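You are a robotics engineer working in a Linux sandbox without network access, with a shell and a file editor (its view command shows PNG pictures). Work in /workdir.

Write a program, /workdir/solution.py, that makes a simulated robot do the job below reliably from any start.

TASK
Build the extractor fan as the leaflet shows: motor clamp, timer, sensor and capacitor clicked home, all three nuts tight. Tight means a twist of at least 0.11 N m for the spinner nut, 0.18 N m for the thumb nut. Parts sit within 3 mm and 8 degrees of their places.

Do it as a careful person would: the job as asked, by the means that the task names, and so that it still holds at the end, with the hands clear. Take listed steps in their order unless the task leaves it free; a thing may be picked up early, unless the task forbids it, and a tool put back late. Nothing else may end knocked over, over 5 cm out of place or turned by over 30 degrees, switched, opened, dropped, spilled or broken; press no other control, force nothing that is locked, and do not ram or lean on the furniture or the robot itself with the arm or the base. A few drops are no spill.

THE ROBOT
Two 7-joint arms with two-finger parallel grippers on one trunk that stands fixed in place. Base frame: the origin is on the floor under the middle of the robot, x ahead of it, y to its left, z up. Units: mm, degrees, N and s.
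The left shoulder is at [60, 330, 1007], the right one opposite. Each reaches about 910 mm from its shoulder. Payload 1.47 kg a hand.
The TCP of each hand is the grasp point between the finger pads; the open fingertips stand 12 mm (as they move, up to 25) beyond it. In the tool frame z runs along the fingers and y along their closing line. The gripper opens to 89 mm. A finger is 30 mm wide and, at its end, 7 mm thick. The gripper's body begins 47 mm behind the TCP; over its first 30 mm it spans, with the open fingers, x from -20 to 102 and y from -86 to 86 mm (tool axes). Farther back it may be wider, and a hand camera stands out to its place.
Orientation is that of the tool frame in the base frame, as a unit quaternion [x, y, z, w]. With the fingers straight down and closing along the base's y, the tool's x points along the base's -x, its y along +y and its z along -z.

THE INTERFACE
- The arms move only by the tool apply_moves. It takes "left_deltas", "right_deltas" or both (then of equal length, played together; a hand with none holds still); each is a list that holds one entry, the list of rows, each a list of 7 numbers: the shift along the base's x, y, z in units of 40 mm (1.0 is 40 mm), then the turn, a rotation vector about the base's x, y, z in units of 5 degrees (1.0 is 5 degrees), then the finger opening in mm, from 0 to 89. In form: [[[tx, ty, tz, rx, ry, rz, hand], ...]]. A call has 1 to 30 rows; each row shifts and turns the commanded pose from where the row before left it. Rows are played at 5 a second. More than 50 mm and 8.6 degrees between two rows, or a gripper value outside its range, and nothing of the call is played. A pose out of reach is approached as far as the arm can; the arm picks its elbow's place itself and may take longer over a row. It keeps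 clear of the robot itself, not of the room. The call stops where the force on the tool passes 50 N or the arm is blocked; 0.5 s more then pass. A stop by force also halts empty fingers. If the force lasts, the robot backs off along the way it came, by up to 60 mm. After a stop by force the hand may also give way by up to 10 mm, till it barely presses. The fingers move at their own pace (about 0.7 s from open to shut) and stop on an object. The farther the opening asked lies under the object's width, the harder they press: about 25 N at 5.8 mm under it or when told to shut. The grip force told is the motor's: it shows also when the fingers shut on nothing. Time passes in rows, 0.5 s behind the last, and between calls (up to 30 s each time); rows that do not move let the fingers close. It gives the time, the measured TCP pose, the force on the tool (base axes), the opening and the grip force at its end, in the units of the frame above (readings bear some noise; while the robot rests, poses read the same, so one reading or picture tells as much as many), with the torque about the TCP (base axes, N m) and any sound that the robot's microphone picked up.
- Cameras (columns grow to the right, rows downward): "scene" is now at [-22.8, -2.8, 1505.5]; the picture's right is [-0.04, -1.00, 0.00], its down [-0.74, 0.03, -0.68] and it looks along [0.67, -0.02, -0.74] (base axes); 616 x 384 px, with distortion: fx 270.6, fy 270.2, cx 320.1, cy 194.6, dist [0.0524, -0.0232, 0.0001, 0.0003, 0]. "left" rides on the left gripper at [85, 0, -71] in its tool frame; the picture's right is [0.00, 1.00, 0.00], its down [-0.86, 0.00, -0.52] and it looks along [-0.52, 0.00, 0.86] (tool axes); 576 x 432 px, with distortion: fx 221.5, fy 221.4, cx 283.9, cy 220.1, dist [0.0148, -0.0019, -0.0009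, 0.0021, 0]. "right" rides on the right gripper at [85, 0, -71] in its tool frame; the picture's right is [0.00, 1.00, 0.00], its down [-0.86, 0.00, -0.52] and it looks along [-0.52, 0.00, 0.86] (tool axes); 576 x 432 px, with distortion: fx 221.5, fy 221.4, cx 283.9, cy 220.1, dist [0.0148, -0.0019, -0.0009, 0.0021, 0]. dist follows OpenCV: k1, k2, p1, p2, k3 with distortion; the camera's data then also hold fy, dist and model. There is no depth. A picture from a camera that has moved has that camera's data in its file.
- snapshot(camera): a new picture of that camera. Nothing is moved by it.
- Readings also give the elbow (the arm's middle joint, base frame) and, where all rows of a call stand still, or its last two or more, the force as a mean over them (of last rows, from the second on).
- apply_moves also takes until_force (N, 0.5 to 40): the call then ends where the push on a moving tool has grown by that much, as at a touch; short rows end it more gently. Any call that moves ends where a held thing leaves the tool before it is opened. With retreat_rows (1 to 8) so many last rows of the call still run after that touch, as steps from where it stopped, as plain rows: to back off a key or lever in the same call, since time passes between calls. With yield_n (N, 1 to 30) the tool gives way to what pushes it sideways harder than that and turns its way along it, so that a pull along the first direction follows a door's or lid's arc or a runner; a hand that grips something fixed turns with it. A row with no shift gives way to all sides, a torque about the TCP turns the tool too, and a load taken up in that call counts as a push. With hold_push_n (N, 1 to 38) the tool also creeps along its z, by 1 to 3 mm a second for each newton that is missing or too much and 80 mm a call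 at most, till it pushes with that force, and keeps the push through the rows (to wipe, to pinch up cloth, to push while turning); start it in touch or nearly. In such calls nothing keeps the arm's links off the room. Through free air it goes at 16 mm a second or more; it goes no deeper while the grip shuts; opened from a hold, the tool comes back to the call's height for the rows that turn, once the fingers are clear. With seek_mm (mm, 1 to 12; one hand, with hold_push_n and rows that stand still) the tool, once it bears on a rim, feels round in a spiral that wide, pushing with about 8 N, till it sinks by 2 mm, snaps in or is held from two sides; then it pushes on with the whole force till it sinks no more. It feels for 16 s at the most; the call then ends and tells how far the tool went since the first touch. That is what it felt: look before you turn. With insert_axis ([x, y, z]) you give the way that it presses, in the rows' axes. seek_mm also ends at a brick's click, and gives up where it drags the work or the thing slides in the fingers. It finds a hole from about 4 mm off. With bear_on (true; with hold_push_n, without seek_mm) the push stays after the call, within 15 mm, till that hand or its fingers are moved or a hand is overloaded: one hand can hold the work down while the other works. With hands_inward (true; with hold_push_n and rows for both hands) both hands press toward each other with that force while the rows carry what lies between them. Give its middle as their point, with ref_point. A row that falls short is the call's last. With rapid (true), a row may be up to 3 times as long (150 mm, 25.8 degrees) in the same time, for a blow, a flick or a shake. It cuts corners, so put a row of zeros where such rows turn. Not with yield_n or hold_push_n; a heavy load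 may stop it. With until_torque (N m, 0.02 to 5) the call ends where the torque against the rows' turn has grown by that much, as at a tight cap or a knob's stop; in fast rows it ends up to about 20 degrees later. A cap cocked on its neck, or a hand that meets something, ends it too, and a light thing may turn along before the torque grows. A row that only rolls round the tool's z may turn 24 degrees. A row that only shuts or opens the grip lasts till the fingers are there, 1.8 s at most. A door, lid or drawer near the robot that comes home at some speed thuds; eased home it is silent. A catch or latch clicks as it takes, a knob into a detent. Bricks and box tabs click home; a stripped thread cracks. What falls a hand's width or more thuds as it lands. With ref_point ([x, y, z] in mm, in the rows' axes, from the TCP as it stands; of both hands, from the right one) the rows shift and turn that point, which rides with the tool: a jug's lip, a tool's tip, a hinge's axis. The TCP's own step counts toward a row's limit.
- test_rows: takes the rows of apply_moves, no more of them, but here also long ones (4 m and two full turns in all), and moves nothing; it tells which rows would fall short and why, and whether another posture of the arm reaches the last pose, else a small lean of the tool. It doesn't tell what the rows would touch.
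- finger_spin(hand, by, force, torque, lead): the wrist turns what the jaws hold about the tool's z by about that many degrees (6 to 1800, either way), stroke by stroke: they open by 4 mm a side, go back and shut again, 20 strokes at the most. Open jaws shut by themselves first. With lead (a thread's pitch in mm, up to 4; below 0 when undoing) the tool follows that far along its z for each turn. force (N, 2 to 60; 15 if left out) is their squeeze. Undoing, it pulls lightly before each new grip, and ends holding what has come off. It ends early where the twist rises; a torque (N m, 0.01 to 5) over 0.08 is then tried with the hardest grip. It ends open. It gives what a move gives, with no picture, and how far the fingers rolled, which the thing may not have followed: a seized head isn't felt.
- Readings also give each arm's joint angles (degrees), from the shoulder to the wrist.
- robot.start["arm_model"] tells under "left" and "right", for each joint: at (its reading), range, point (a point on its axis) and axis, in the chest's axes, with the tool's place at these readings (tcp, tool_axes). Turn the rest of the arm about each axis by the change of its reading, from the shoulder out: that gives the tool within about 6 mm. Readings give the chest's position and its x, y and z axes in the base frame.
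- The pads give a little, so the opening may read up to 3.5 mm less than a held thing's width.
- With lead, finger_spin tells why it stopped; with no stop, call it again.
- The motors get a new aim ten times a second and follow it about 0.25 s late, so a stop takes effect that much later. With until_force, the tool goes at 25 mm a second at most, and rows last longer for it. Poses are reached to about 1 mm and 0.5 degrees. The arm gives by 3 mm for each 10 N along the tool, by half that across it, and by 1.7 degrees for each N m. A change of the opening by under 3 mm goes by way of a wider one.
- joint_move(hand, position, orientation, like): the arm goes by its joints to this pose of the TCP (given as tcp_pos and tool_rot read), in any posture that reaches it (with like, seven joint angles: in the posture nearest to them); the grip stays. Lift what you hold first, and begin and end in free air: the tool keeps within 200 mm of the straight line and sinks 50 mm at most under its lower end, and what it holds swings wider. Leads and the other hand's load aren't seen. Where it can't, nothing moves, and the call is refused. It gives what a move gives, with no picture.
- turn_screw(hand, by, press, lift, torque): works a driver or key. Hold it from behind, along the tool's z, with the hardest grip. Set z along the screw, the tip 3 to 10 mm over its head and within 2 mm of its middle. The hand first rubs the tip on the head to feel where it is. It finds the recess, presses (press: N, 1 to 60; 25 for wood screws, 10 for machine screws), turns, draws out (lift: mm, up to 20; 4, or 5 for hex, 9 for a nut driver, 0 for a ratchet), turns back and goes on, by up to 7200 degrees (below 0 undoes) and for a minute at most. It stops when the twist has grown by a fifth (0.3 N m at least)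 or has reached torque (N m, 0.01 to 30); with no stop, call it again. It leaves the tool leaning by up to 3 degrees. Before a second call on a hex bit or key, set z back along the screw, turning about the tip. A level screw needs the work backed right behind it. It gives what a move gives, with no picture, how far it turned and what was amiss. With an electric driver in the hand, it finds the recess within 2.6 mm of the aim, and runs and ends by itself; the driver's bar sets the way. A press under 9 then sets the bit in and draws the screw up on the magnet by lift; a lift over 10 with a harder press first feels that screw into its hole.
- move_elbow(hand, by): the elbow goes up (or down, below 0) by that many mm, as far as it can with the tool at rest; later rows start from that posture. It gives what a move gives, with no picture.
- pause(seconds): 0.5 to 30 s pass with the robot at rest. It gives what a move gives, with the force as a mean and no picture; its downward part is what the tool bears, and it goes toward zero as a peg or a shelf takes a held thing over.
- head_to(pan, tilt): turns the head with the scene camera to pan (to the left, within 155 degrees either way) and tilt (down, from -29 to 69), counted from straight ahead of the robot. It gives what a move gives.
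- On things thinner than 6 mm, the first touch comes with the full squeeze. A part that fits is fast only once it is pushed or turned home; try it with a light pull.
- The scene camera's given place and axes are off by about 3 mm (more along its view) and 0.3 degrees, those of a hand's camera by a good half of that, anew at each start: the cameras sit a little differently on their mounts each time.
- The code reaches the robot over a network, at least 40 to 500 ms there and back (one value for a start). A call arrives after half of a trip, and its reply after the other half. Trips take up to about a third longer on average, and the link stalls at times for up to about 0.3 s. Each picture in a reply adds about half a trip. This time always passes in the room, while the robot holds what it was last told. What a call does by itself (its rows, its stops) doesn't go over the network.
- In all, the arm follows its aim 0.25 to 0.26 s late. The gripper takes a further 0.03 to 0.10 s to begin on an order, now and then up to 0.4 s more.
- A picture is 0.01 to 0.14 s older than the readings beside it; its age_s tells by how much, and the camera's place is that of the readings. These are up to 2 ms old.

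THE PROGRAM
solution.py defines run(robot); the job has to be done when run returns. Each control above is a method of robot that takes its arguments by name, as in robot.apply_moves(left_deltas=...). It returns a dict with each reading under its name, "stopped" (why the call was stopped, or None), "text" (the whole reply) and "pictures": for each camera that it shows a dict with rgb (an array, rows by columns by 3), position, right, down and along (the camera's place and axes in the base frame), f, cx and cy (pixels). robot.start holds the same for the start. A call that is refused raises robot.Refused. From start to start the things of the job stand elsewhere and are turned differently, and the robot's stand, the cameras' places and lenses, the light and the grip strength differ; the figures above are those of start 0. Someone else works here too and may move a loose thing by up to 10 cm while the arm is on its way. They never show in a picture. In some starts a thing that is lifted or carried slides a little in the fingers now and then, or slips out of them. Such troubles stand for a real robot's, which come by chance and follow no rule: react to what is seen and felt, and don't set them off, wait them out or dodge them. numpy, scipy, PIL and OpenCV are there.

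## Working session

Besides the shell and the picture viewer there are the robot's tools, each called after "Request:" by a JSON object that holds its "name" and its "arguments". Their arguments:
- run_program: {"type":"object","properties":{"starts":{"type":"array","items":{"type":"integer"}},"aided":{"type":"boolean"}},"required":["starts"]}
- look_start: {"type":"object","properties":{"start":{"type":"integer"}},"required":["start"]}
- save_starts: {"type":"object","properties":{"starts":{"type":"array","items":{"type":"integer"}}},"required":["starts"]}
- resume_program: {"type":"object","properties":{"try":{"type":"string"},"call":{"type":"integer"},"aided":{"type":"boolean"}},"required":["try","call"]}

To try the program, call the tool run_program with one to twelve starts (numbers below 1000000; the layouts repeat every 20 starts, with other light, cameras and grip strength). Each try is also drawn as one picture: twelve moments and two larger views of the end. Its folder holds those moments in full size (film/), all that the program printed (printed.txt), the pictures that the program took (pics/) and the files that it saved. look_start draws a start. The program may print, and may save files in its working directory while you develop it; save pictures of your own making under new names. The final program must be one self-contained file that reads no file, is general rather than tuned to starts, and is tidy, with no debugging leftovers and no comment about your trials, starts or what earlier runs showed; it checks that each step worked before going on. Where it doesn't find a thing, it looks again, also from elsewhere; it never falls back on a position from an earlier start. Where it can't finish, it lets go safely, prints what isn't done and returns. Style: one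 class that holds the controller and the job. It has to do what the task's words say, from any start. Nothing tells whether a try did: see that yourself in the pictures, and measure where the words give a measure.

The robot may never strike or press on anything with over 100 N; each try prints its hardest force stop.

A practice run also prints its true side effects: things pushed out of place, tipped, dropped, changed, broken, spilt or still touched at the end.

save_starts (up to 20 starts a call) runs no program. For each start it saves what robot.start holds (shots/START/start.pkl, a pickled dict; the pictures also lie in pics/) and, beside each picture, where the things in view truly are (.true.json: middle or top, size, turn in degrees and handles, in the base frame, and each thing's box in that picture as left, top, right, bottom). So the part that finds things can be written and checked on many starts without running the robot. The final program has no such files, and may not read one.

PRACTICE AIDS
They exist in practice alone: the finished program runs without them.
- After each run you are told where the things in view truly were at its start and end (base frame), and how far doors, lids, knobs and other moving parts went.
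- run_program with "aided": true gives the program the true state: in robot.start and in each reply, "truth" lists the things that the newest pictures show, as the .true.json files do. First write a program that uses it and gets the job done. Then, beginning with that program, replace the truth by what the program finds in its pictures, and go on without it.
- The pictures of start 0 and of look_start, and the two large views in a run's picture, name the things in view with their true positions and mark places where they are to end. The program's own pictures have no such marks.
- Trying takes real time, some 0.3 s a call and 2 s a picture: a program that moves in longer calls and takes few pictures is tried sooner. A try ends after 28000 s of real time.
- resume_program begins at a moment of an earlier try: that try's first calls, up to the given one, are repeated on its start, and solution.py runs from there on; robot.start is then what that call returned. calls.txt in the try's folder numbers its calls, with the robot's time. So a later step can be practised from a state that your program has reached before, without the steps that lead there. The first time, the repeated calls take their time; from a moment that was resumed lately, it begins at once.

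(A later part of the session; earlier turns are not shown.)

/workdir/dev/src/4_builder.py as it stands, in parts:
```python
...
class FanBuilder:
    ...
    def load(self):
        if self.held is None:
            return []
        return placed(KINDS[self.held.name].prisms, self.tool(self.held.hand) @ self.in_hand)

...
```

Request:
{"name": "run_program", "arguments": {"starts": [0,1,3,8,9,10], "aided": true}}

```text
start 0: the program ran to its end; ended at 457 s after 170 calls; force stops 0; side effects: none; picture: runs/015_start0/film.png
truly, at the start (base frame, mm): fan housing middle [685.0, -146.0, 787.0], turned -92.0 degrees; fan motor middle [564.0, 22.0, 770.0], turned 174.0 degrees; impeller middle [749.0, 49.0, 751.0], turned 121.0 degrees; duct ring middle [731.0, 285.0, 775.0], turned -156.0 degrees; fan grille middle [811.0, -381.0, 751.0], turned 92.0 degrees; motor clamp middle [602.0, 184.0, 753.0], turned 175.0 degrees; timer module middle [644.0, -434.0, 758.0], turned 10.0 degrees; humidity sensor middle [539.0, -197.0, 758.0], turned 43.0 degrees; capacitor middle [779.0, -529.0, 760.0], turned 155.0 degrees; spinner nut middle [730.0, 139.0, 748.0], turned 78.0 degrees; thumb nut middle [594.0, -308.0, 748.0], turned -153.0 degrees; thumb nut middle [694.0, -335.0, 748.0], turned 65.0 degrees
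truly, at the end (base frame, mm): fan housing middle [684.0, -146.0, 787.0], turned -90.0 degrees; impeller middle [684.0, -112.0, 785.0], turned 90.0 degrees; duct ring middle [731.0, 285.0, 775.0], turned -156.0 degrees; fan grille middle [811.0, -381.0, 751.0], turned 92.0 degrees; motor clamp middle [684.0, -112.0, 759.0], turned 90.0 degrees; timer module middle [644.0, -434.0, 758.0], turned 10.0 degrees; humidity sensor middle [539.0, -197.0, 758.0], turned 43.0 degrees; capacitor middle [779.0, -529.0, 760.0], turned 155.0 degrees; spinner nut middle [684.0, -112.0, 804.0], turned 49.0 degrees; thumb nut middle [594.0, -308.0, 748.0], turned -153.0 degrees; thumb nut middle [694.0, -335.0, 748.0], turned 65.0 degrees; fan leaflet middle [1013.0, -185.0, 873.0], turned -88.0 degrees
30 the motor clamp could not be pushed home again
150 the motor clamp could not be pushed home again
210 the motor clamp could not be pushed home again
2 1

start 1: the program ran to its end; ended at 428 s after 168 calls; force stops 0; side effects: none; picture: runs/015_start1/film.png
truly, at the start (base frame, mm): fan housing middle [652.0, -156.0, 787.0], turned -4.0 degrees; fan motor middle [486.0, -101.0, 770.0], turned -99.0 degrees; impeller middle [501.0, 12.0, 751.0], turned 79.0 degrees; duct ring middle [551.0, 192.0, 775.0], turned 145.0 degrees; fan grille middle [689.0, -429.0, 751.0], turned -37.0 degrees; motor clamp middle [631.0, 57.0, 753.0], turned 130.0 degrees; timer module middle [442.0, -488.0, 758.0], turned 95.0 degrees; humidity sensor middle [560.0, -639.0, 758.0], turned 61.0 degrees; capacitor middle [460.0, -356.0, 760.0], turned 175.0 degrees; spinner nut middle [442.0, 114.0, 748.0], turned 8.0 degrees; thumb nut middle [521.0, -344.0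, 748.0], turned -130.0 degrees; thumb nut middle [496.0, -610.0, 748.0], turned -84.0 degrees
truly, at the end (base frame, mm): fan housing middle [651.0, -156.0, 787.0], turned -4.0 degrees; fan motor middle [617.0, -153.0, 776.0], turned -94.0 degrees; impeller middle [617.0, -153.0, 785.0], turned 56.0 degrees; duct ring middle [551.0, 192.0, 775.0], turned 145.0 degrees; fan grille middle [689.0, -429.0, 751.0], turned -37.0 degrees; motor clamp middle [617.0, -153.0, 759.0], turned 86.0 degrees; timer module middle [442.0, -488.0, 758.0], turned 95.0 degrees; capacitor middle [460.0, -356.0, 760.0], turned 175.0 degrees; spinner nut middle [617.0, -153.0, 804.0], turned -82.0 degrees; thumb nut middle [521.0, -344.0, 748.0], turned -130.0 degrees; thumb nut middle [496.0, -610.0, 748.0], turned -84.0 degrees; fan leaflet middle [937.0, -156.0, 873.0], turned -78.0 degrees
30 the motor clamp could not be pushed home again
210 the motor clamp could not be pushed home again
2 1

start 3: the program ran to its end; ended at 438 s after 156 calls; force stops 0; side effects: none; picture: runs/015_start3/film.png
truly, at the start (base frame, mm): fan housing middle [631.0, -143.0, 787.0], turned 85.0 degrees; fan motor middle [499.0, 25.0, 770.0], turned 20.0 degrees; impeller middle [741.0, 112.0, 751.0], turned 131.0 degrees; duct ring middle [696.0, 337.0, 775.0], turned -66.0 degrees; fan grille middle [607.0, -404.0, 751.0], turned 106.0 degrees; motor clamp middle [574.0, 346.0, 753.0], turned -100.0 degrees; timer module middle [846.0, -385.0, 758.0], turned 38.0 degrees; humidity sensor middle [522.0, -529.0, 758.0], turned -136.0 degrees; capacitor middle [814.0, -498.0, 760.0], turned -127.0 degrees; spinner nut middle [591.0, 19.0, 748.0], turned -107.0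 degrees; thumb nut middle [516.0, -234.0, 748.0], turned 83.0 degrees; thumb nut middle [730.0, -310.0, 748.0], turned 12.0 degrees
truly, at the end (base frame, mm): fan housing middle [631.0, -143.0, 787.0], turned 84.0 degrees; fan motor middle [627.0, -177.0, 776.0], turned -6.0 degrees; impeller middle [627.0, -177.0, 785.0], turned 84.0 degrees; duct ring middle [696.0, 337.0, 775.0], turned -66.0 degrees; fan grille middle [607.0, -404.0, 751.0], turned 106.0 degrees; motor clamp middle [627.0, -177.0, 759.0], turned -96.0 degrees; timer module middle [846.0, -385.0, 758.0], turned 38.0 degrees; humidity sensor middle [522.0, -529.0, 758.0], turned -136.0 degrees; capacitor middle [814.0, -498.0, 760.0], turned -127.0 degrees; spinner nut middle [627.0, -177.0, 804.0], turned -165.0 degrees; thumb nut middle [516.0, -234.0, 748.0], turned 83.0 degrees; thumb nut middle [730.0, -310.0, 748.0], turned 12.0 degrees; fan leaflet middle [949.0, -96.0, 873.0], turned -86.0 degrees
spinner nut the fingers did not close on the spinner nut
spinner nut the spinner nut is not where it was
30 the motor clamp could not be pushed home again
210 the motor clamp could not be pushed home again
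1 0

start 8: the program ran to its end; ended at 457 s after 176 calls; force stops 0; side effects: none; picture: runs/015_start8/film.png
truly, at the start (base frame, mm): fan housing middle [603.0, 10.0, 787.0], turned 35.0 degrees; fan motor middle [575.0, 244.0, 770.0], turned 160.0 degrees; impeller middle [666.0, 222.0, 751.0], turned 2.0 degrees; duct ring middle [731.0, 407.0, 775.0], turned 2.0 degrees; fan grille middle [762.0, -257.0, 751.0], turned -21.0 degrees; motor clamp middle [542.0, 369.0, 753.0], turned 99.0 degrees; timer module middle [822.0, -80.0, 758.0], turned 132.0 degrees; humidity sensor middle [808.0, -393.0, 758.0], turned 38.0 degrees; capacitor middle [568.0, -228.0, 760.0], turned -69.0 degrees; spinner nut middle [501.0, 190.0, 748.0], turned -82.0 degrees; thumb nut middle [589.0, -433.0, 748.0], turned 170.0 degrees; thumb nut middle [507.0, -201.0, 748.0], turned 179.0 degrees
truly, at the end (base frame, mm): fan housing middle [603.0, 10.0, 787.0], turned 37.0 degrees; impeller middle [576.0, -10.0, 785.0], turned -22.0 degrees; duct ring middle [731.0, 407.0, 775.0], turned 2.0 degrees; fan grille middle [762.0, -257.0, 751.0], turned -21.0 degrees; motor clamp middle [576.0, -11.0, 759.0], turned 37.0 degrees; humidity sensor middle [808.0, -393.0, 758.0], turned 38.0 degrees; capacitor middle [568.0, -228.0, 760.0], turned -69.0 degrees; spinner nut middle [576.0, -10.0, 804.0], turned -118.0 degrees; thumb nut middle [589.0, -433.0, 748.0], turned 170.0 degrees; thumb nut middle [507.0, -201.0, 748.0], turned 179.0 degrees; fan leaflet middle [993.0, -54.0, 873.0], turned -100.0 degrees
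motor the motor slipped out of the fingers
30 the motor clamp could not be pushed home again
210 the motor clamp could not be pushed home again
2 1

start 9: the program ran to its end; ended at 481 s after 162 calls; force stops 0; side effects: none; picture: runs/015_start9/film.png
truly, at the start (base frame, mm): fan housing middle [640.0, -187.0, 787.0], turned 9.0 degrees; fan motor middle [678.0, 61.0, 770.0], turned 167.0 degrees; impeller middle [524.0, 33.0, 751.0], turned -6.0 degrees; duct ring middle [683.0, 186.0, 775.0], turned 26.0 degrees; fan grille middle [744.0, -458.0, 751.0], turned 52.0 degrees; motor clamp middle [600.0, 339.0, 753.0], turned -139.0 degrees; timer module middle [679.0, -24.0, 758.0], turned -85.0 degrees; humidity sensor middle [611.0, -366.0, 758.0], turned -20.0 degrees; capacitor middle [551.0, -451.0, 760.0], turned -119.0 degrees; spinner nut middle [631.0, -58.0, 748.0], turned 56.0 degrees; thumb nut middle [553.0, -331.0, 748.0], turned -127.0 degrees; thumb nut middle [527.0, -389.0, 748.0], turned 163.0 degrees
truly, at the end (base frame, mm): fan housing middle [640.0, -186.0, 787.0], turned 9.0 degrees; fan motor middle [606.0, -191.0, 776.0], turned 100.0 degrees; impeller middle [606.0, -191.0, 785.0], turned -51.0 degrees; duct ring middle [683.0, 186.0, 775.0], turned 26.0 degrees; fan grille middle [744.0, -458.0, 751.0], turned 52.0 degrees; motor clamp middle [606.0, -191.0, 759.0], turned 99.0 degrees; timer module middle [679.0, -24.0, 758.0], turned -85.0 degrees; humidity sensor middle [611.0, -366.0, 758.0], turned -20.0 degrees; capacitor middle [551.0, -451.0, 760.0], turned -119.0 degrees; spinner nut middle [606.0, -191.0, 804.0], turned -9.0 degrees; thumb nut middle [553.0, -331.0, 748.0], turned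 -127.0 degrees; thumb nut middle [527.0, -389.0, 748.0], turned 163.0 degrees; fan leaflet middle [928.0, -103.0, 873.0], turned -90.0 degrees
30 the motor clamp could not be pushed home again
210 the motor clamp could not be pushed home again
2 1

start 10: the program ran to its end; ended at 178 s after 88 calls; force stops 0; side effects: extractor clamp is still touched; picture: runs/015_start10/film.png
truly, at the start (base frame, mm): fan housing middle [670.0, -72.0, 787.0], turned -80.0 degrees; fan motor middle [822.0, 77.0, 770.0], turned 19.0 degrees; impeller middle [600.0, 127.0, 751.0], turned 173.0 degrees; duct ring middle [926.0, 258.0, 775.0], turned 107.0 degrees; fan grille middle [762.0, -301.0, 751.0], turned 85.0 degrees; motor clamp middle [621.0, 421.0, 753.0], turned 20.0 degrees; timer module middle [495.0, -97.0, 758.0], turned -46.0 degrees; humidity sensor middle [574.0, -272.0, 758.0], turned -123.0 degrees; capacitor middle [517.0, -363.0, 760.0], turned -114.0 degrees; spinner nut middle [606.0, 252.0, 748.0], turned 39.0 degrees; thumb nut middle [654.0, -395.0, 748.0], turned -167.0 degrees; thumb nut middle [576.0, -362.0, 748.0], turned 142.0 degrees
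truly, at the end (base frame, mm): fan housing middle [654.0, -75.0, 787.0], turned -74.0 degrees; fan motor middle [644.0, -42.0, 776.0], turned 17.0 degrees; impeller middle [600.0, 127.0, 751.0], turned 173.0 degrees; duct ring middle [926.0, 258.0, 775.0], turned 107.0 degrees; fan grille middle [762.0, -301.0, 751.0], turned 85.0 degrees; motor clamp middle [640.0, -4.0, 872.0], turned -64.0 degrees; timer module middle [495.0, -97.0, 758.0], turned -46.0 degrees; humidity sensor middle [574.0, -272.0, 758.0], turned -123.0 degrees; capacitor middle [517.0, -363.0, 760.0], turned -114.0 degrees; spinner nut middle [606.0, 252.0, 748.0], turned 39.0 degrees; thumb nut middle [654.0, -395.0, 748.0], turned -167.0 degrees; thumb nut middle [576.0, -362.0, 748.0], turned 142.0 degrees; fan leaflet middle [971.0, -168.0, 873.0], turned -88.0 degrees
motor the fingers did not close on the motor
motor the motor is not where it was
motor clamp the left arm fell short
motor clamp the left arm fell short
motor clamp the left arm fell short
```

```bash
cd /workdir/runs; for r in 0 1 3 8 9; do echo == $r; sed -n '/>relatch/,$p' 015_start$r/log.txt | grep "press\|TOUCH\|heard\|TESTGAP\|settled" | cut -c1-150; done; grep -B6 "fell short" 015_start10/log.txt | head -20 | cut -c1-400
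```

```text
== 0
  >press motor clamp [<2.0 20.7 32.0 y29.9 t0.0> <-69.9 20.8 32.0 y149.9 t0.0> <-70.0 -20.7 32.0 y-150.1 t0.0> <1.9 -20.8 32.0 y-30.1 t0.0>] 50
   settled [0.49, -0.25, -4.74] [0.09, 0.04, -0.01]
   .134 apply t396 r n12 p[638.4, -134.2, 794.3] F[-0.6, 0.4, 1.0] M0.01 o49.4 {'stopped': "TOUCH 11", 'heard': 'snap'}
TESTGAP 30
>press motor clamp [<2.0 20.7 32.0 y29.9 t0.0>] 50
 settled [0.28, 0.43, -1.45] [-0.16, -0.06, -0.0]
 .145 apply t413 r n11 p[728.6, -133.6, 798.9] F[-0.6, 0.4, 1.7] M-0.02 o49.8 {'stopped': "TOUCH 8"}
!press RuntimeError('the motor clamp could not be pushed home again')
TESTGAP 150
>press motor clamp [<-69.9 20.8 32.0 y149.9 t0.0>] 50
!press RuntimeError('the motor clamp could not be pushed home again')
TESTGAP 210
>press motor clamp [<-70.0 -20.7 32.0 y-150.1 t0.0>] 50
 settled [1.32, 0.4, -0.05] [-0.12, 0.02, 0.0]
 .157 apply t434 r n10 p[637.3, -90.1, 798.8] F[-0.5, -1.1, 1.3] M-0.05 o49.7 {'stopped': "TOUCH 7"}
!press RuntimeError('the motor clamp could not be pushed home again')
TESTGAP 330
>press motor clamp [<1.9 -20.8 32.0 y-30.1 t0.0>] 50
 settled [0.03, -0.06, -2.87] [-0.05, 0.18, -0.18]
 .167 apply t451 r n11 p[638.5, -133.0, 794.5] F[0.1, -0.3, 0.7] M0.0 o49.4 {'stopped': "TOUCH 11"}
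== 1
  >press motor clamp [<2.0 20.6 32.0 y29.8 t0.0> <-69.9 20.9 32.0 y149.8 t0.0> <-70.0 -20.6 32.0 y-150.2 t0.0> <1.9 -20.9 32.0 y-30.2 t0.0>] 50
   settled [-0.16, -0.22, -3.03] [0.08, -0.24, 0.12]
   .115 apply t346 r n12 p[591.2, -195.8, 799.1] F[-0.4, 0.3, 0.6] M0.01 o49.3 {'stopped': "TOUCH 9"}
   settled [0.02, 0.23, -4.63] [-0.34, 0.04, -0.42]
   .124 apply t361 r n12 p[635.3, -199.9, 794.2] F[0.3, -1.2, 1.2] M-0.03 o49.5 {'stopped': "TOUCH 12", 'heard': 'snap'}
TESTGAP 30
>press motor clamp [<2.0 20.6 32.0 y29.8 t0.0>] 50
 settled [-0.3, 0.51, -3.39] [0.16, -0.3, -0.22]
 .133 apply t375 r n12 p[641.2, -109.3, 799.1] F[-0.6, 0.3, 1.2] M0.0 o49.6 {'stopped': "TOUCH 10"}
!press RuntimeError('the motor clamp could not be pushed home again')
TESTGAP 150
>press motor clamp [<-69.9 20.9 32.0 y149.8 t0.0>] 50
 settled [0.25, 0.5, -2.54] [0.12, 0.02, -0.09]
 .143 apply t390 r n11 p[599.0, -106.4, 794.5] F[-1.8, -1.2, 1.5] M-0.04 o50.0 {'stopped': "TOUCH 11"}
TESTGAP 210
>press motor clamp [<-70.0 -20.6 32.0 y-150.2 t0.0>] 50
 settled [-0.1, 0.5, -4.32] [-0.06, -0.21, 0.24]
 .153 apply t406 r n12 p[591.3, -197.7, 798.5] F[-1.1, 0.0, 0.7] M0.01 o49.6 {'stopped': "TOUCH 9"}
!press RuntimeError('the motor clamp could not be pushed home again')
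TESTGAP 330
>press motor clamp [<1.9 -20.9 32.0 y-30.2 t0.0>] 50
 settled [-0.85, 0.54, -0.67] [0.11, 0.11, -0.2]
 .165 apply t423 r n10 p[634.6, -199.6, 794.3] F[0.1, 0.3, 2.0] M0.0 o49.6 {'stopped': "TOUCH 10"}
== 3
TESTGAP 30
>press motor clamp [<2.0 20.7 32.0 y29.9 t0.0>] 50
 settled [0.06, 0.27, -3.74] [-0.12, -0.04, 0.04]
 .122 apply t380 r n12 p[584.9, -150.4, 798.9] F[-0.5, -0.2, 1.2] M-0.04 o49.9 {'stopped': "TOUCH 9"}
!press RuntimeError('the motor clamp could not be pushed home again')
TESTGAP 150
>press motor clamp [<-69.9 20.8 32.0 y149.9 t0.0>] 50
 settled [0.66, -0.52, -0.13] [0.1, 0.21, 0.07]
 .134 apply t400 r n10 p[578.7, -193.2, 794.4] F[0.7, 0.6, 0.7] M0.04 o50.0 {'stopped': "TOUCH 10"}
TESTGAP 210
>press motor clamp [<-70.0 -20.7 32.0 y-150.1 t0.0>] 50
 settled [0.28, 0.28, -3.92] [-0.12, -0.03, -0.25]
 .144 apply t417 r n12 p[670.1, -203.9, 798.7] F[-0.8, 0.1, 0.7] M0.02 o50.1 {'stopped': "TOUCH 10"}
!press RuntimeError('the motor clamp could not be pushed home again')
TESTGAP 330
>press motor clamp [<1.9 -20.8 32.0 y-30.1 t0.0>] 50
 settled [0.09, 0.04, -4.24] [0.13, -0.11, -0.04]
 .153 apply t432 r n12 p[674.6, -159.8, 794.3] F[-0.4, 0.6, 1.0] M0.01 o50.0 {'stopped': "TOUCH 12"}
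== 8
  >press motor clamp [<2.1 20.4 32.0 y29.4 t0.0> <-69.7 21.1 32.0 y149.4 t0.0> <-70.1 -20.4 32.0 y-150.6 t0.0> <1.7 -21.1 32.0 y-30.6 t0.0>] 50
   settled [0.06, 0.38, -2.32] [-0.07, -0.05, 0.07]
   .132 apply t390 r n11 p[620.0, -33.9, 794.4] F[-1.2, -1.0, 1.0] M0.06 o49.9 {'stopped': "TOUCH 11", 'heard': 'snap'}
TESTGAP 30
>press motor clamp [<2.1 20.4 32.0 y29.4 t0.0>] 50
 settled [-0.34, -0.24, -2.09] [-0.1, 0.03, 0.27]
 .142 apply t405 r n11 p[566.6, 38.7, 799.1] F[-0.2, -0.2, 0.3] M-0.02 o49.9 {'stopped': "TOUCH 8"}
!press RuntimeError('the motor clamp could not be pushed home again')
TESTGAP 150
>press motor clamp [<-69.7 21.1 32.0 y149.4 t0.0>] 50
 settled [0.24, -0.45, -3.84] [-0.34, 0.04, -0.06]
 .151 apply t420 r n12 p[532.2, 14.2, 794.3] F[0.3, -0.2, 2.8] M-0.04 o50.0 {'stopped': "TOUCH 12"}
TESTGAP 210
>press motor clamp [<-70.1 -20.4 32.0 y-150.6 t0.0>] 50
 settled [-0.21, 0.02, -1.23] [0.07, 0.02, 0.07]
 .164 apply t438 r n11 p[587.0, -59.9, 798.8] F[0.1, 0.5, 1.6] M0.01 o50.0 {'stopped': "TOUCH 8"}
!press RuntimeError('the motor clamp could not be pushed home again')
TESTGAP 330
>press motor clamp [<1.7 -21.1 32.0 y-30.6 t0.0>] 50
 settled [-0.04, -0.02, -3.87] [0.18, -0.2, 0.22]
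 .173 apply t452 r n12 p[622.0, -32.8, 794.5] F[0.8, 0.1, 0.2] M0.02 o50.0 {'stopped': "TOUCH 12"}
== 9
  >press motor clamp [<2.0 20.6 32.0 y29.8 t0.0> <-69.9 20.9 32.0 y149.8 t0.0> <-70.0 -20.6 32.0 y-150.2 t0.0> <1.9 -20.9 32.0 y-30.2 t0.0>] 50
   settled [0.19, -0.29, -4.12] [0.04, 0.27, 0.09]
   .119 apply t400 r n12 p[634.5, -231.6, 794.6] F[0.1, -0.8, 1.9] M-0.02 o49.9 {'stopped': "TOUCH 12", 'heard': 'snap'}
TESTGAP 30
>press motor clamp [<2.0 20.6 32.0 y29.8 t0.0>] 50
 settled [0.0, -0.52, -3.56] [0.09, 0.05, 0.4]
 .128 apply t417 r n12 p[622.4, -142.4, 798.7] F[-0.7, 0.0, 0.8] M-0.01 o49.9 {'stopped': "TOUCH 9"}
!press RuntimeError('the motor clamp could not be pushed home again')
TESTGAP 150
>press motor clamp [<-69.9 20.9 32.0 y149.8 t0.0>] 50
 settled [0.19, -0.01, -4.08] [0.13, -0.09, -0.15]
 .137 apply t435 r n12 p[578.1, -147.8, 794.3] F[-0.3, -0.8, 0.9] M-0.03 o50.1 {'stopped': "TOUCH 12"}
 .138 apply t437 r n5 p[578.1, -147.8, 794.2] F[-1.1, 0.3, 2.3] M-0.02 o50.1 {'stopped': "TOUCH 5"}
TESTGAP 210
>press motor clamp [<-70.0 -20.6 32.0 y-150.2 t0.0>] 50
 settled [0.36, 0.54, -0.57] [0.03, 0.0, -0.01]
 .150 apply t457 r n10 p[591.4, -240.0, 798.8] F[0.6, 0.3, 0.3] M-0.05 o50.1 {'stopped': "TOUCH 6"}
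!press RuntimeError('the motor clamp could not be pushed home again')
TESTGAP 330
>press motor clamp [<1.9 -20.9 32.0 y-30.2 t0.0>] 50
 settled [-0.04, -0.23, -4.06] [-0.08, 0.18, -0.01]
 .159 apply t475 r n12 p[634.8, -232.7, 794.5] F[0.1, -0.9, 0.9] M-0.01 o49.3 {'stopped': "TOUCH 12"}
  .83 apply t171 l n2 p[621.0, 420.9, 769.4] F[-0.3, 1.2, -0.3] M0.0 o55.0 
  look v84 left bias [-1.53, 0.31, 1.22]
  measure fan housing [0.74, 0.03, 0.0] [0.0, 0.0, -0.0] 0.92
 >insert Plan(motor clamp left w54.5 g<0.0 -0.0 29.9 y180.0 t0.0> -> <643.8 -43.3 746.0 y-73.5 t0.0>)
   .85 apply t173 l n6 p[620.8, 420.1, 888.9] F[-0.5, -0.3, 0.0] M-0.02 o55.0 
   .86 apply t176 l n13 p[643.2, -0.8, 888.8] F[-0.9, 0.0, -0.1] M0.02 o55.0 {'left hand out of reach, approached as far as the arm can': 'row 11 (row 11: joint 1 at its end (1 is at the shoulder); short by 4.0 mm and 1.0 degrees)'}
  !hover RuntimeError('the left arm fell short')
 !insert RuntimeError('the left arm fell short')
!fit RuntimeError('the left arm fell short')
 >set_down <530.0 -180.0 740.0 y-65.0 t0.0>
  .87 apply t177 l n7 p[641.7, -2.2, 889.1] F[-1.0, 0.0, -0.4] M0.01 o55.0 {'left hand out of reach, approached as far as the arm can': 'row 1 (row 1: joint 1 at its end (1 is at the shoulder); short by 32.0 mm and 0.0 degrees)'}
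 !set_down RuntimeError('the left arm fell short')
!recover RuntimeError('the left arm fell short')
 >set_down <530.0 -180.0 740.0 y-65.0 t0.0>
  .88 apply t178 l n7 p[640.2, -4.5, 889.2] F[1.1, 0.1, 0.4] M0.0 o55.0 {'left hand out of reach, approached as far as the arm can': 'row 1 (row 1: joint 1 at its end (1 is at the shoulder); short by 32.0 mm and 0.0 degrees)'}
 !set_down RuntimeError('the left arm fell short')
!recover RuntimeError('the left arm fell short')
```

```bash
cd /workdir; python3 -c "
import pickle,numpy as np
d=pickle.load(open('shots/10/start.pkl','rb'))
for h in ('left','right'):
    m=d['arm_model'][h]; print(h,m if not isinstance(m,dict) else {k:v for k,v in m.items() if k!='joints'})
    for j in (m['joints'] if isinstance(m,dict) and 'joints' in m else []): print('  ',j)
print({k:v for k,v in d.items() if 'joint' in k or 'elbow' in k or 'chest' in k})
"; grep "apply\|>" runs/015_start10/log.txt | grep " l n\|>" | cut -c1-140 | head -70
```

```text
left {'at': [55.48, -25.38, -18.44, 115.37, -7.8, 88.9, -141.13], 'range': [[-175.0, 175.0], [-116.0, 118.0], [-175.0, 175.0], [-3.0, 181.0], [-175.0, 175.0], [-95.0, 178.0], [-175.0, 175.0]], 'point': [[60.0, 330.0, 0.0], [60.0, 330.0, 0.0], [-11.2, 433.5, 264.7], [28.0, 405.8, 286.1], [302.4, 198.1, 356.0], [302.4, 198.1, 356.0], [361.6, 150.5, 259.0]], 'axis': [[0.0, 0.0, -1.0], [0.824, 0.5667, 0.0], [0.2428, -0.3531, -0.9035], [0.6197, 0.7731, -0.1356], [-0.7784, 0.6274, 0.0198], [0.6275, 0.7786, 0.0001], [0.0004, -0.0004, 1.0]], 'slides': [False, False, False, False, False, False, False], 'tcp': [361.5, 150.5, 109.2], 'tool_axes': [[-1.0, 0.0, 0.0004], [0.0, 1.0, 0.0004], [-0.0004, 0.0004, -1.0]]}
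right {'at': [41.27, -7.55, -11.87, 113.21, -1.61, 74.19, -150.05], 'range': [[-175.0, 175.0], [-116.0, 118.0], [-175.0, 175.0], [-3.0, 181.0], [-175.0, 175.0], [-95.0, 178.0], [-175.0, 175.0]], 'point': [[60.0, -330.0, 0.0], [60.0, -330.0, 0.0], [31.1, -355.4, 290.5], [76.5, -329.9, 297.2], [381.4, -156.8, 278.4], [381.4, -156.8, 278.4], [447.3, -118.9, 181.4]], 'axis': [[0.0, 0.0, 1.0], [-0.6596, 0.7517, 0.0], [-0.0988, -0.0867, 0.9913], [-0.4922, 0.87, 0.027], [0.8338, 0.4802, -0.2725], [-0.4991, 0.8666, -0.0001], [0.0, -0.0001, -1.0]], 'slides': [False, False, False, False, False, False, False], 'tcp': [447.3, -118.9, 31.6], 'tool_axes': [[-1.0, 0.0002, 0.0], [0.0002, 1.0, -0.0001], [0.0, -0.0001, -1.0]]}
{'left_joint angles': [55.5, -25.4, -18.4, 115.4, -7.8, 88.9, -141.1], 'left_elbow': [27.5, 406.8, 1290.2], 'right_joint angles': [41.3, -7.5, -11.9, 113.2, -1.6, 74.2, -150.1], 'right_elbow': [77.3, -331.4, 1303.3], 'chest position': [0.0, 0.0, 1007.0], 'chest axes': [[1.0, -0.0002, 0.0], [0.0002, 1.0, 0.0], [0.0, 0.0, 1.0]]}
 .1 apply t3 l n13 p[330.0, 481.9, 1018.9] F[0.2, 0.3, 0.0] M-0.02 o88.8 
 .5 apply t11 l n16 p[594.4, 258.6, 1072.1] F[-0.6, -0.3, 1.0] M0.01 o88.8 
 .7 apply t15 l n16 p[333.2, 477.3, 1017.7] F[0.3, 0.0, -0.5] M-0.01 o88.8 
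 CHANGE fan housing None <668.1 -74.1 740.0 y-80.1 t0.0>
 CHANGE leaflet None <971.6 -168.6 740.0 y2.1 t0.0>
 CHANGE motor None <819.9 75.0 740.0 y19.4 t0.0>
 CHANGE motor clamp None <619.8 419.9 740.0 y20.5 t0.0>
 CHANGE timer None <492.3 -98.0 740.0 y-43.1 t0.0>
 CHANGE sensor None <573.8 -274.1 740.0 y59.7 t0.0>
 CHANGE capacitor None <517.5 -364.9 740.0 y-0.0 t0.0>
 CHANGE impeller None <597.7 125.8 740.0 y-6.7 t0.0>
 CHANGE spinner nut None <606.0 251.4 740.0 y-0.0 t0.0>
 CHANGE duct ring None <924.6 257.0 740.0 y-0.0 t0.0>
 CHANGE grille None <761.0 -301.9 740.0 y-94.7 t0.0>
 CHANGE first thumb nut None <575.8 -362.5 740.0 y-0.0 t0.0>
 CHANGE second thumb nut None <653.7 -395.4 740.0 y-0.0 t0.0>
>fit motor
 >bring_housing_near
  >take Plan(fan housing left w14 g<-84.9 -50.9 73.0 y-135.0 t0.0> -> <652.1 -82.1 740.0 y-80.1 t0.0>)
   >find_level left
     .11 apply t49 l n18 p[645.0, -56.0, 882.4] F[-0.1, -0.1, -0.2] M0.02 o88.8 
   .13 apply t52 l n3 p[605.6, -0.0, 883.4] F[-0.1, -0.2, -1.0] M-0.01 o88.8 
   .15 apply t54 l n2 p[605.2, 2.1, 870.5] F[0.7, -0.3, 0.8] M-0.03 o31.5 
   .16 apply t57 l n13 p[605.1, 3.2, 814.6] F[-0.2, -0.3, 0.1] M0.01 o31.5 
   .17 apply t58 l n2 p[605.2, 3.4, 814.7] F[1.3, 1.1, -0.2] M0.04 o14.3 
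  .19 apply t60 l n5 p[590.3, -6.0, 814.6] F[1.1, 2.0, 3.1] M0.02 o14.3 
  .20 apply t61 l n2 p[589.5, -6.9, 813.8] F[-0.2, -0.8, 0.0] M0.03 o24.2 
   .21 apply t63 l n4 p[589.3, -7.5, 884.0] F[-0.3, 0.3, -0.4] M0.01 o24.2 
   .22 apply t64 l n2 p[589.2, -6.3, 882.3] F[0.1, -0.1, 0.3] M0.07 o89.0 
 >plan_relay motor
 <plan_relay Plan(motor left w40 g<-8.4 0.0 41.2 y180.0 t32.0> -> <530.0 60.0 740.0 y-0.0 t0.0>)
 >take Plan(motor left w40 g<-8.4 0.0 41.2 y180.0 t32.0> -> <530.0 60.0 740.0 y-0.0 t0.0>)
  .24 apply t68 l n12 p[814.4, 72.3, 889.8] F[-0.2, -0.5, -0.8] M-0.01 o89.0 
  .26 apply t70 l n4 p[812.4, 75.0, 838.2] F[0.2, 0.3, -0.2] M0.0 o58.2 
  .27 apply t74 l n13 p[813.5, 77.1, 779.3] F[0.0, 0.1, -0.5] M0.02 o58.2 
  .28 apply t75 l n2 p[813.6, 77.0, 779.5] F[0.2, -1.0, -0.6] M-0.02 o0.1 
  .29 apply t76 l n2 p[813.6, 77.0, 779.5] F[-0.8, 0.0, 0.0] M-0.01 o58.2 
 .30 apply t78 l n6 p[814.2, 76.7, 887.1] F[-0.5, 0.9, 0.2] M-0.02 o58.2 
>fit motor
 >bring_housing_near
  >take Plan(fan housing left w14 g<-84.9 -50.9 73.0 y-135.0 t0.0> -> <649.7 -76.9 740.0 y-75.8 t0.0>)
   .31 apply t82 l n10 p[590.1, -7.0, 885.0] F[0.0, -0.7, -0.3] M-0.04 o88.6 
   .33 apply t84 l n2 p[589.8, -7.4, 869.6] F[-0.2, -0.3, 0.0] M0.0 o31.6 
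   .34 apply t87 l n13 p[589.4, -8.4, 809.9] F[-0.9, 0.3, 0.4] M0.02 o31.6 
   .35 apply t88 l n2 p[589.6, -8.1, 809.9] F[0.2, 1.1, 0.6] M-0.02 o13.8 
  .37 apply t89 l n2 p[581.4, -8.1, 810.0] F[1.4, -1.4, -0.2] M0.11 o13.8 
  .38 apply t91 l n2 p[581.3, -8.0, 810.1] F[0.2, -0.5, 0.5] M-0.04 o24.6 
   .39 apply t92 l n4 p[582.2, -8.3, 884.6] F[-0.3, 0.1, 0.6] M0.0 o24.6 
   .40 apply t93 l n2 p[580.8, -7.6, 883.4] F[0.2, -0.4, 0.3] M0.01 o89.0 
 >plan_relay motor
 <plan_relay Plan(motor left w40 g<-8.4 0.0 41.2 y180.0 t32.0> -> <530.0 60.0 740.0 y-0.0 t0.0>)
 >take Plan(motor left w40 g<-8.4 0.0 41.2 y180.0 t32.0> -> <530.0 60.0 740.0 y-0.0 t0.0>)
  .42 apply t97 l n10 p[812.2, 77.6, 887.9] F[0.9, 0.3, 0.9] M0.0 o89.0 
  CHANGE motor <820.5 76.7 740.0 y3.1 t0.0> <862.4 166.2 740.0 y11.3 t0.0>
>fit motor
 >plan_relay motor
 <plan_relay Plan(motor left w40 g<-10.2 0.0 40.9 y180.0 t40.0> -> <530.0 60.0 740.0 y-0.0 t0.0>)
 >take Plan(motor left w40 g<-10.2 0.0 40.9 y180.0 t40.0> -> <530.0 60.0 740.0 y-0.0 t0.0>)
  .44 apply t100 l n4 p[854.6, 162.8, 887.1] F[0.2, -0.7, 0.6] M0.0 o89.0 
  .46 apply t102 l n3 p[852.5, 165.0, 838.3] F[-0.1, 0.2, -0.2] M-0.03 o57.9 
  .47 apply t105 l n13 p[855.5, 168.1, 779.9] F[0.0, -0.5, -0.3] M-0.01 o57.9 
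  .48 apply t106 l n2 p[855.9, 167.6, 781.4] F[-0.4, -1.0, 2.9] M-0.03 o39.8 
 >set_down <530.0 60.0 740.0 y-0.0 t0.0>
  .50 apply t108 l n6 p[855.3, 168.5, 899.4] F[0.0, 0.2, -1.5] M-0.03 o39.8 
  .51 apply t111 l n10 p[522.1, 58.3, 901.8] F[-0.2, 0.0, -2.4] M0.02 o39.8 
   hold 0.00 <528.9 58.4 860.5 y0.0 t0.1> [[[531.00 58.00 890.00] 1.00 0 [860.00 920.00]]]
  .53 apply t113 l n5 p[526.0, 60.2, 804.4] F[0.3, 0.6, -3.1] M0.0 o39.8 
  .54 apply t116 l n11 p[523.6, 60.6, 781.9] F[-0.3, -0.1, -2.3] M0.02 o39.8 {'stopped': "TOUCH 11"}
  .55 apply t117 l n2 p[523.7, 60.5, 782.0] F[0.6, -0.2, -0.5] M0.01 o49.7 
  .56 apply t119 l n6 p[523.9, 59.0, 886.6] F[-0.1, -0.5, -0.2] M0.04 o49.7 
```

```bash
cd /workdir; ls runs/015_start10/film | head -20; python3 -c "
import cv2,glob,numpy as np
a=[cv2.resize(cv2.imread(f'shots/{s}/pics/000_scene.png') if glob.glob(f'shots/{s}/pics/000_scene.png') else cv2.imread(glob.glob(f'shots/{s}/pics/*scene*.png')[0]),(462,288)) for s in (0,1,3,5,10,13)]
f=sorted(glob.glob('runs/015_start10/film/*')); b=[cv2.resize(cv2.imread(f[i]),(462,288)) for i in (0,5,11)]
cv2.imwrite('dev/t.png',np.vstack([np.hstack(a[:3]),np.hstack(a[3:]),np.hstack(b)]))"
```

```text
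00_0s.png
01_8s.png
02_45s.png
03_57s.png
04_68s.png
05_82s.png
06_100s.png
07_113s.png
08_130s.png
09_147s.png
10_165s.png
11_178s.png
```

View /workdir/dev/t.png

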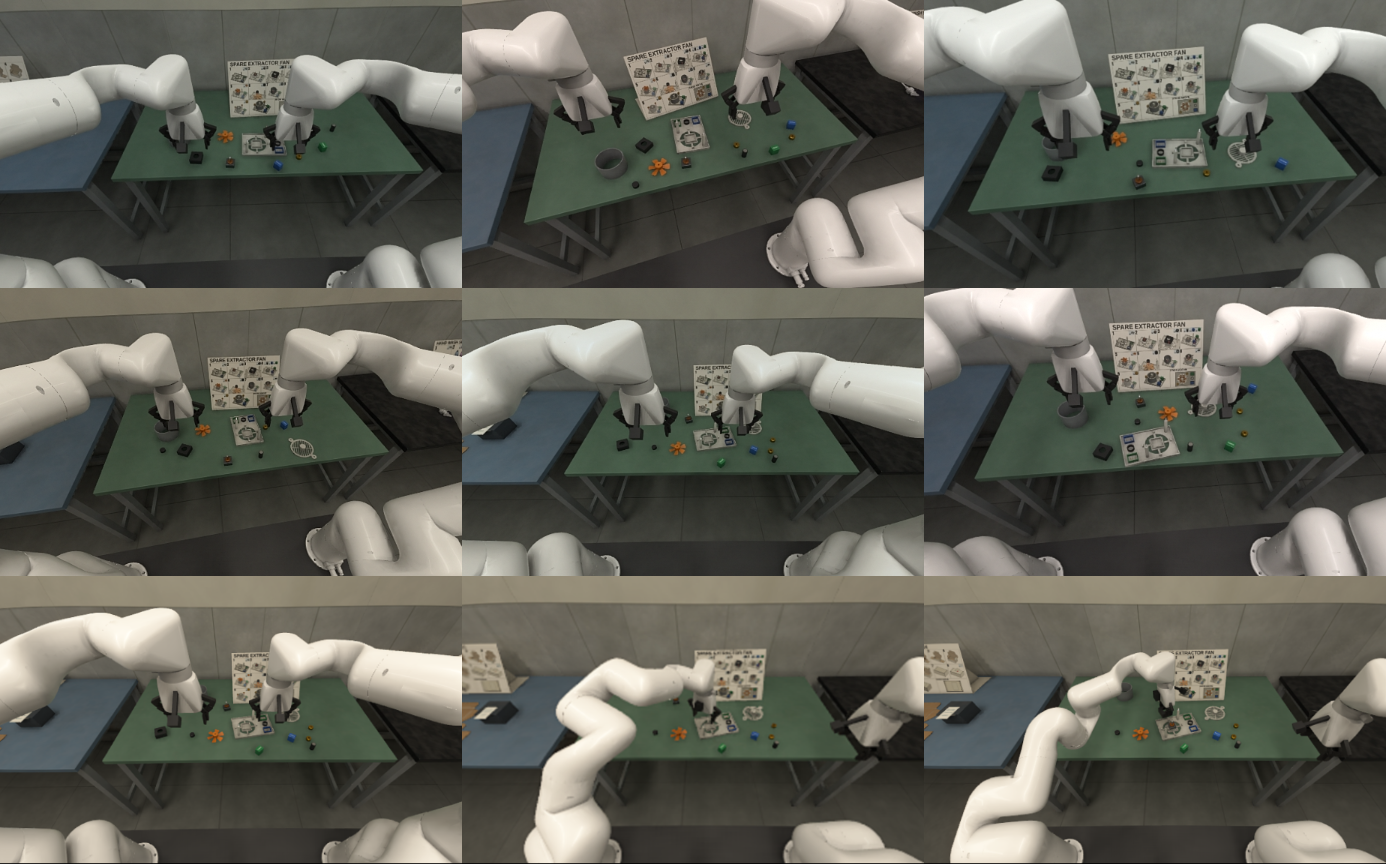

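```bash
cd /workdir/runs; for f in 011_start42 012_start40 012_start41 013_start4 015_start8; do echo == $f; grep -B3 -A22 "left the tool" $f/log.txt | grep "left the tool\|CHANGE\|>take\|TRUTH\|o[1-5][0-9]\.[0-9] $" | sed 's/stopped in row \([0-9]*\) ([a-z]* hand): the held thing left the tool; the commanded pose is now the measured one/SLIP \1/' | cut -c1-170 | head -8; done
```

```text
== 011_start42
  .17 apply t58 l n6 p[466.7, 270.2, 897.0] F[0.0, 0.1, 0.1] M0.04 o0.0 {'stopped': 'SLIP 6', 'stopped in row 6 (left hand)': 'the held thing left the tool; the commanded
  CHANGE motor None <467.4 269.3 740.0 y-1.9 t0.0>
 >take Plan(motor left w40 g<0.0 -0.0 36.4 y180.0 t0.0> -> <593.5 -59.8 746.0 y8.4 t0.0>)
  .29 apply t86 l n3 p[465.5, 271.2, 835.9] F[0.5, -0.7, -0.2] M-0.02 o58.4 
  .30 apply t89 l n12 p[465.3, 270.9, 775.1] F[-1.1, 0.8, -0.9] M0.0 o58.4 
== 012_start40
   .18 apply t57 r n6 p[564.4, 23.0, 893.3] F[0.1, 0.8, 0.5] M-0.02 o0.0 {'stopped': 'SLIP 6'}
  CHANGE motor None <576.5 28.7 740.0 y-30.7 t0.0>
  TRUTH differs timer [644.00 -434.00 758.00] 10.00 0
 >take Plan(motor right w40 g<0.0 0.0 36.9 y-90.0 t0.0> -> <685.2 -112.8 746.0 y-91.9 t0.0>)
  TRUTH differs timer [644.00 -434.00 758.00] 10.00 0
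  .29 apply t82 r n3 p[577.1, 26.9, 835.0] F[0.0, 0.6, -0.2] M-0.02 o58.1 
  .30 apply t85 r n13 p[578.7, 27.5, 778.3] F[-0.8, 0.1, 0.4] M0.01 o58.1 
  .31 apply t86 r n2 p[578.8, 27.5, 778.3] F[-1.5, -0.1, 0.2] M0.0 o40.0 
== 012_start41
   .88 apply t194 r n6 p[559.0, -638.7, 900.5] F[0.8, 0.5, 0.3] M0.04 o34.0 
   .89 apply t198 r n16 p[719.1, -206.3, 901.0] F[0.4, -0.3, 0.3] M-0.01 o0.2 {'stopped': 'SLIP 16', 'heard': 'thud'}
  CHANGE sensor None <701.3 -259.3 740.0 y-21.0 t0.0>
 >take Plan(sensor right w26 g<0.0 -0.0 43.9 y180.0 t0.0> -> <719.9 -206.2 746.0 y-4.1 t0.0>)
  .100 apply t224 r n4 p[700.6, -264.2, 809.8] F[0.8, 0.3, 0.7] M0.0 o43.4 
  .101 apply t227 r n7 p[698.2, -263.3, 782.5] F[-0.4, 0.4, 0.0] M-0.01 o43.4 
  .102 apply t228 r n2 p[698.3, -262.8, 782.7] F[-0.1, -0.2, 1.0] M0.03 o26.1 
== 013_start4
  .121 apply t326 l n6 p[841.9, 252.4, 890.0] F[-0.3, 0.2, 0.3] M-0.02 o0.2 {'stopped': 'SLIP 6'}
  CHANGE spinner nut None <766.9 249.7 740.0 y-0.0 t0.0>
  TRUTH differs spinner nut [764.00 248.00 748.00] 66.00 180
 >take Plan(spinner nut left w25.5 g<-2.3 0.0 29.7 y180.0 t8.0> -> <602.7 -8.4 796.0 y-30.6 t0.0>)
  TRUTH differs spinner nut [764.00 248.00 748.00] 66.00 180
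  .133 apply t363 l n5 p[759.3, 248.5, 794.9] F[0.3, -0.6, -0.1] M-0.01 o43.5 
  .134 apply t365 l n7 p[761.3, 249.1, 768.1] F[0.1, -0.8, 0.4] M0.0 o43.5 
  .135 apply t367 l n2 p[761.3, 248.9, 768.3] F[0.9, -0.3, -0.5] M0.01 o25.5 
== 015_start8
   .19 apply t61 l n6 p[578.5, 244.8, 894.1] F[-0.6, -0.6, 1.1] M-0.01 o0.0 {'stopped': 'SLIP 6'}
  CHANGE motor None <571.6 247.9 740.0 y-9.6 t0.0>
  TRUTH differs motor [563.00 244.00 770.00] 166.00 0
 >take Plan(motor left w40 g<0.0 -0.0 36.9 y180.0 t0.0> -> <573.6 -9.7 746.0 y-54.6 t0.0>)
  CHANGE motor <571.6 247.9 740.0 y-9.6 t0.0> <561.6 245.4 740.0 y-11.2 t0.0>
  .31 apply t90 l n3 p[565.2, 245.1, 834.8] F[-0.5, -0.3, 0.0] M-0.02 o57.9 
  .32 apply t93 l n13 p[563.1, 242.6, 775.6] F[-0.8, 0.2, -0.6] M-0.01 o57.9 
```

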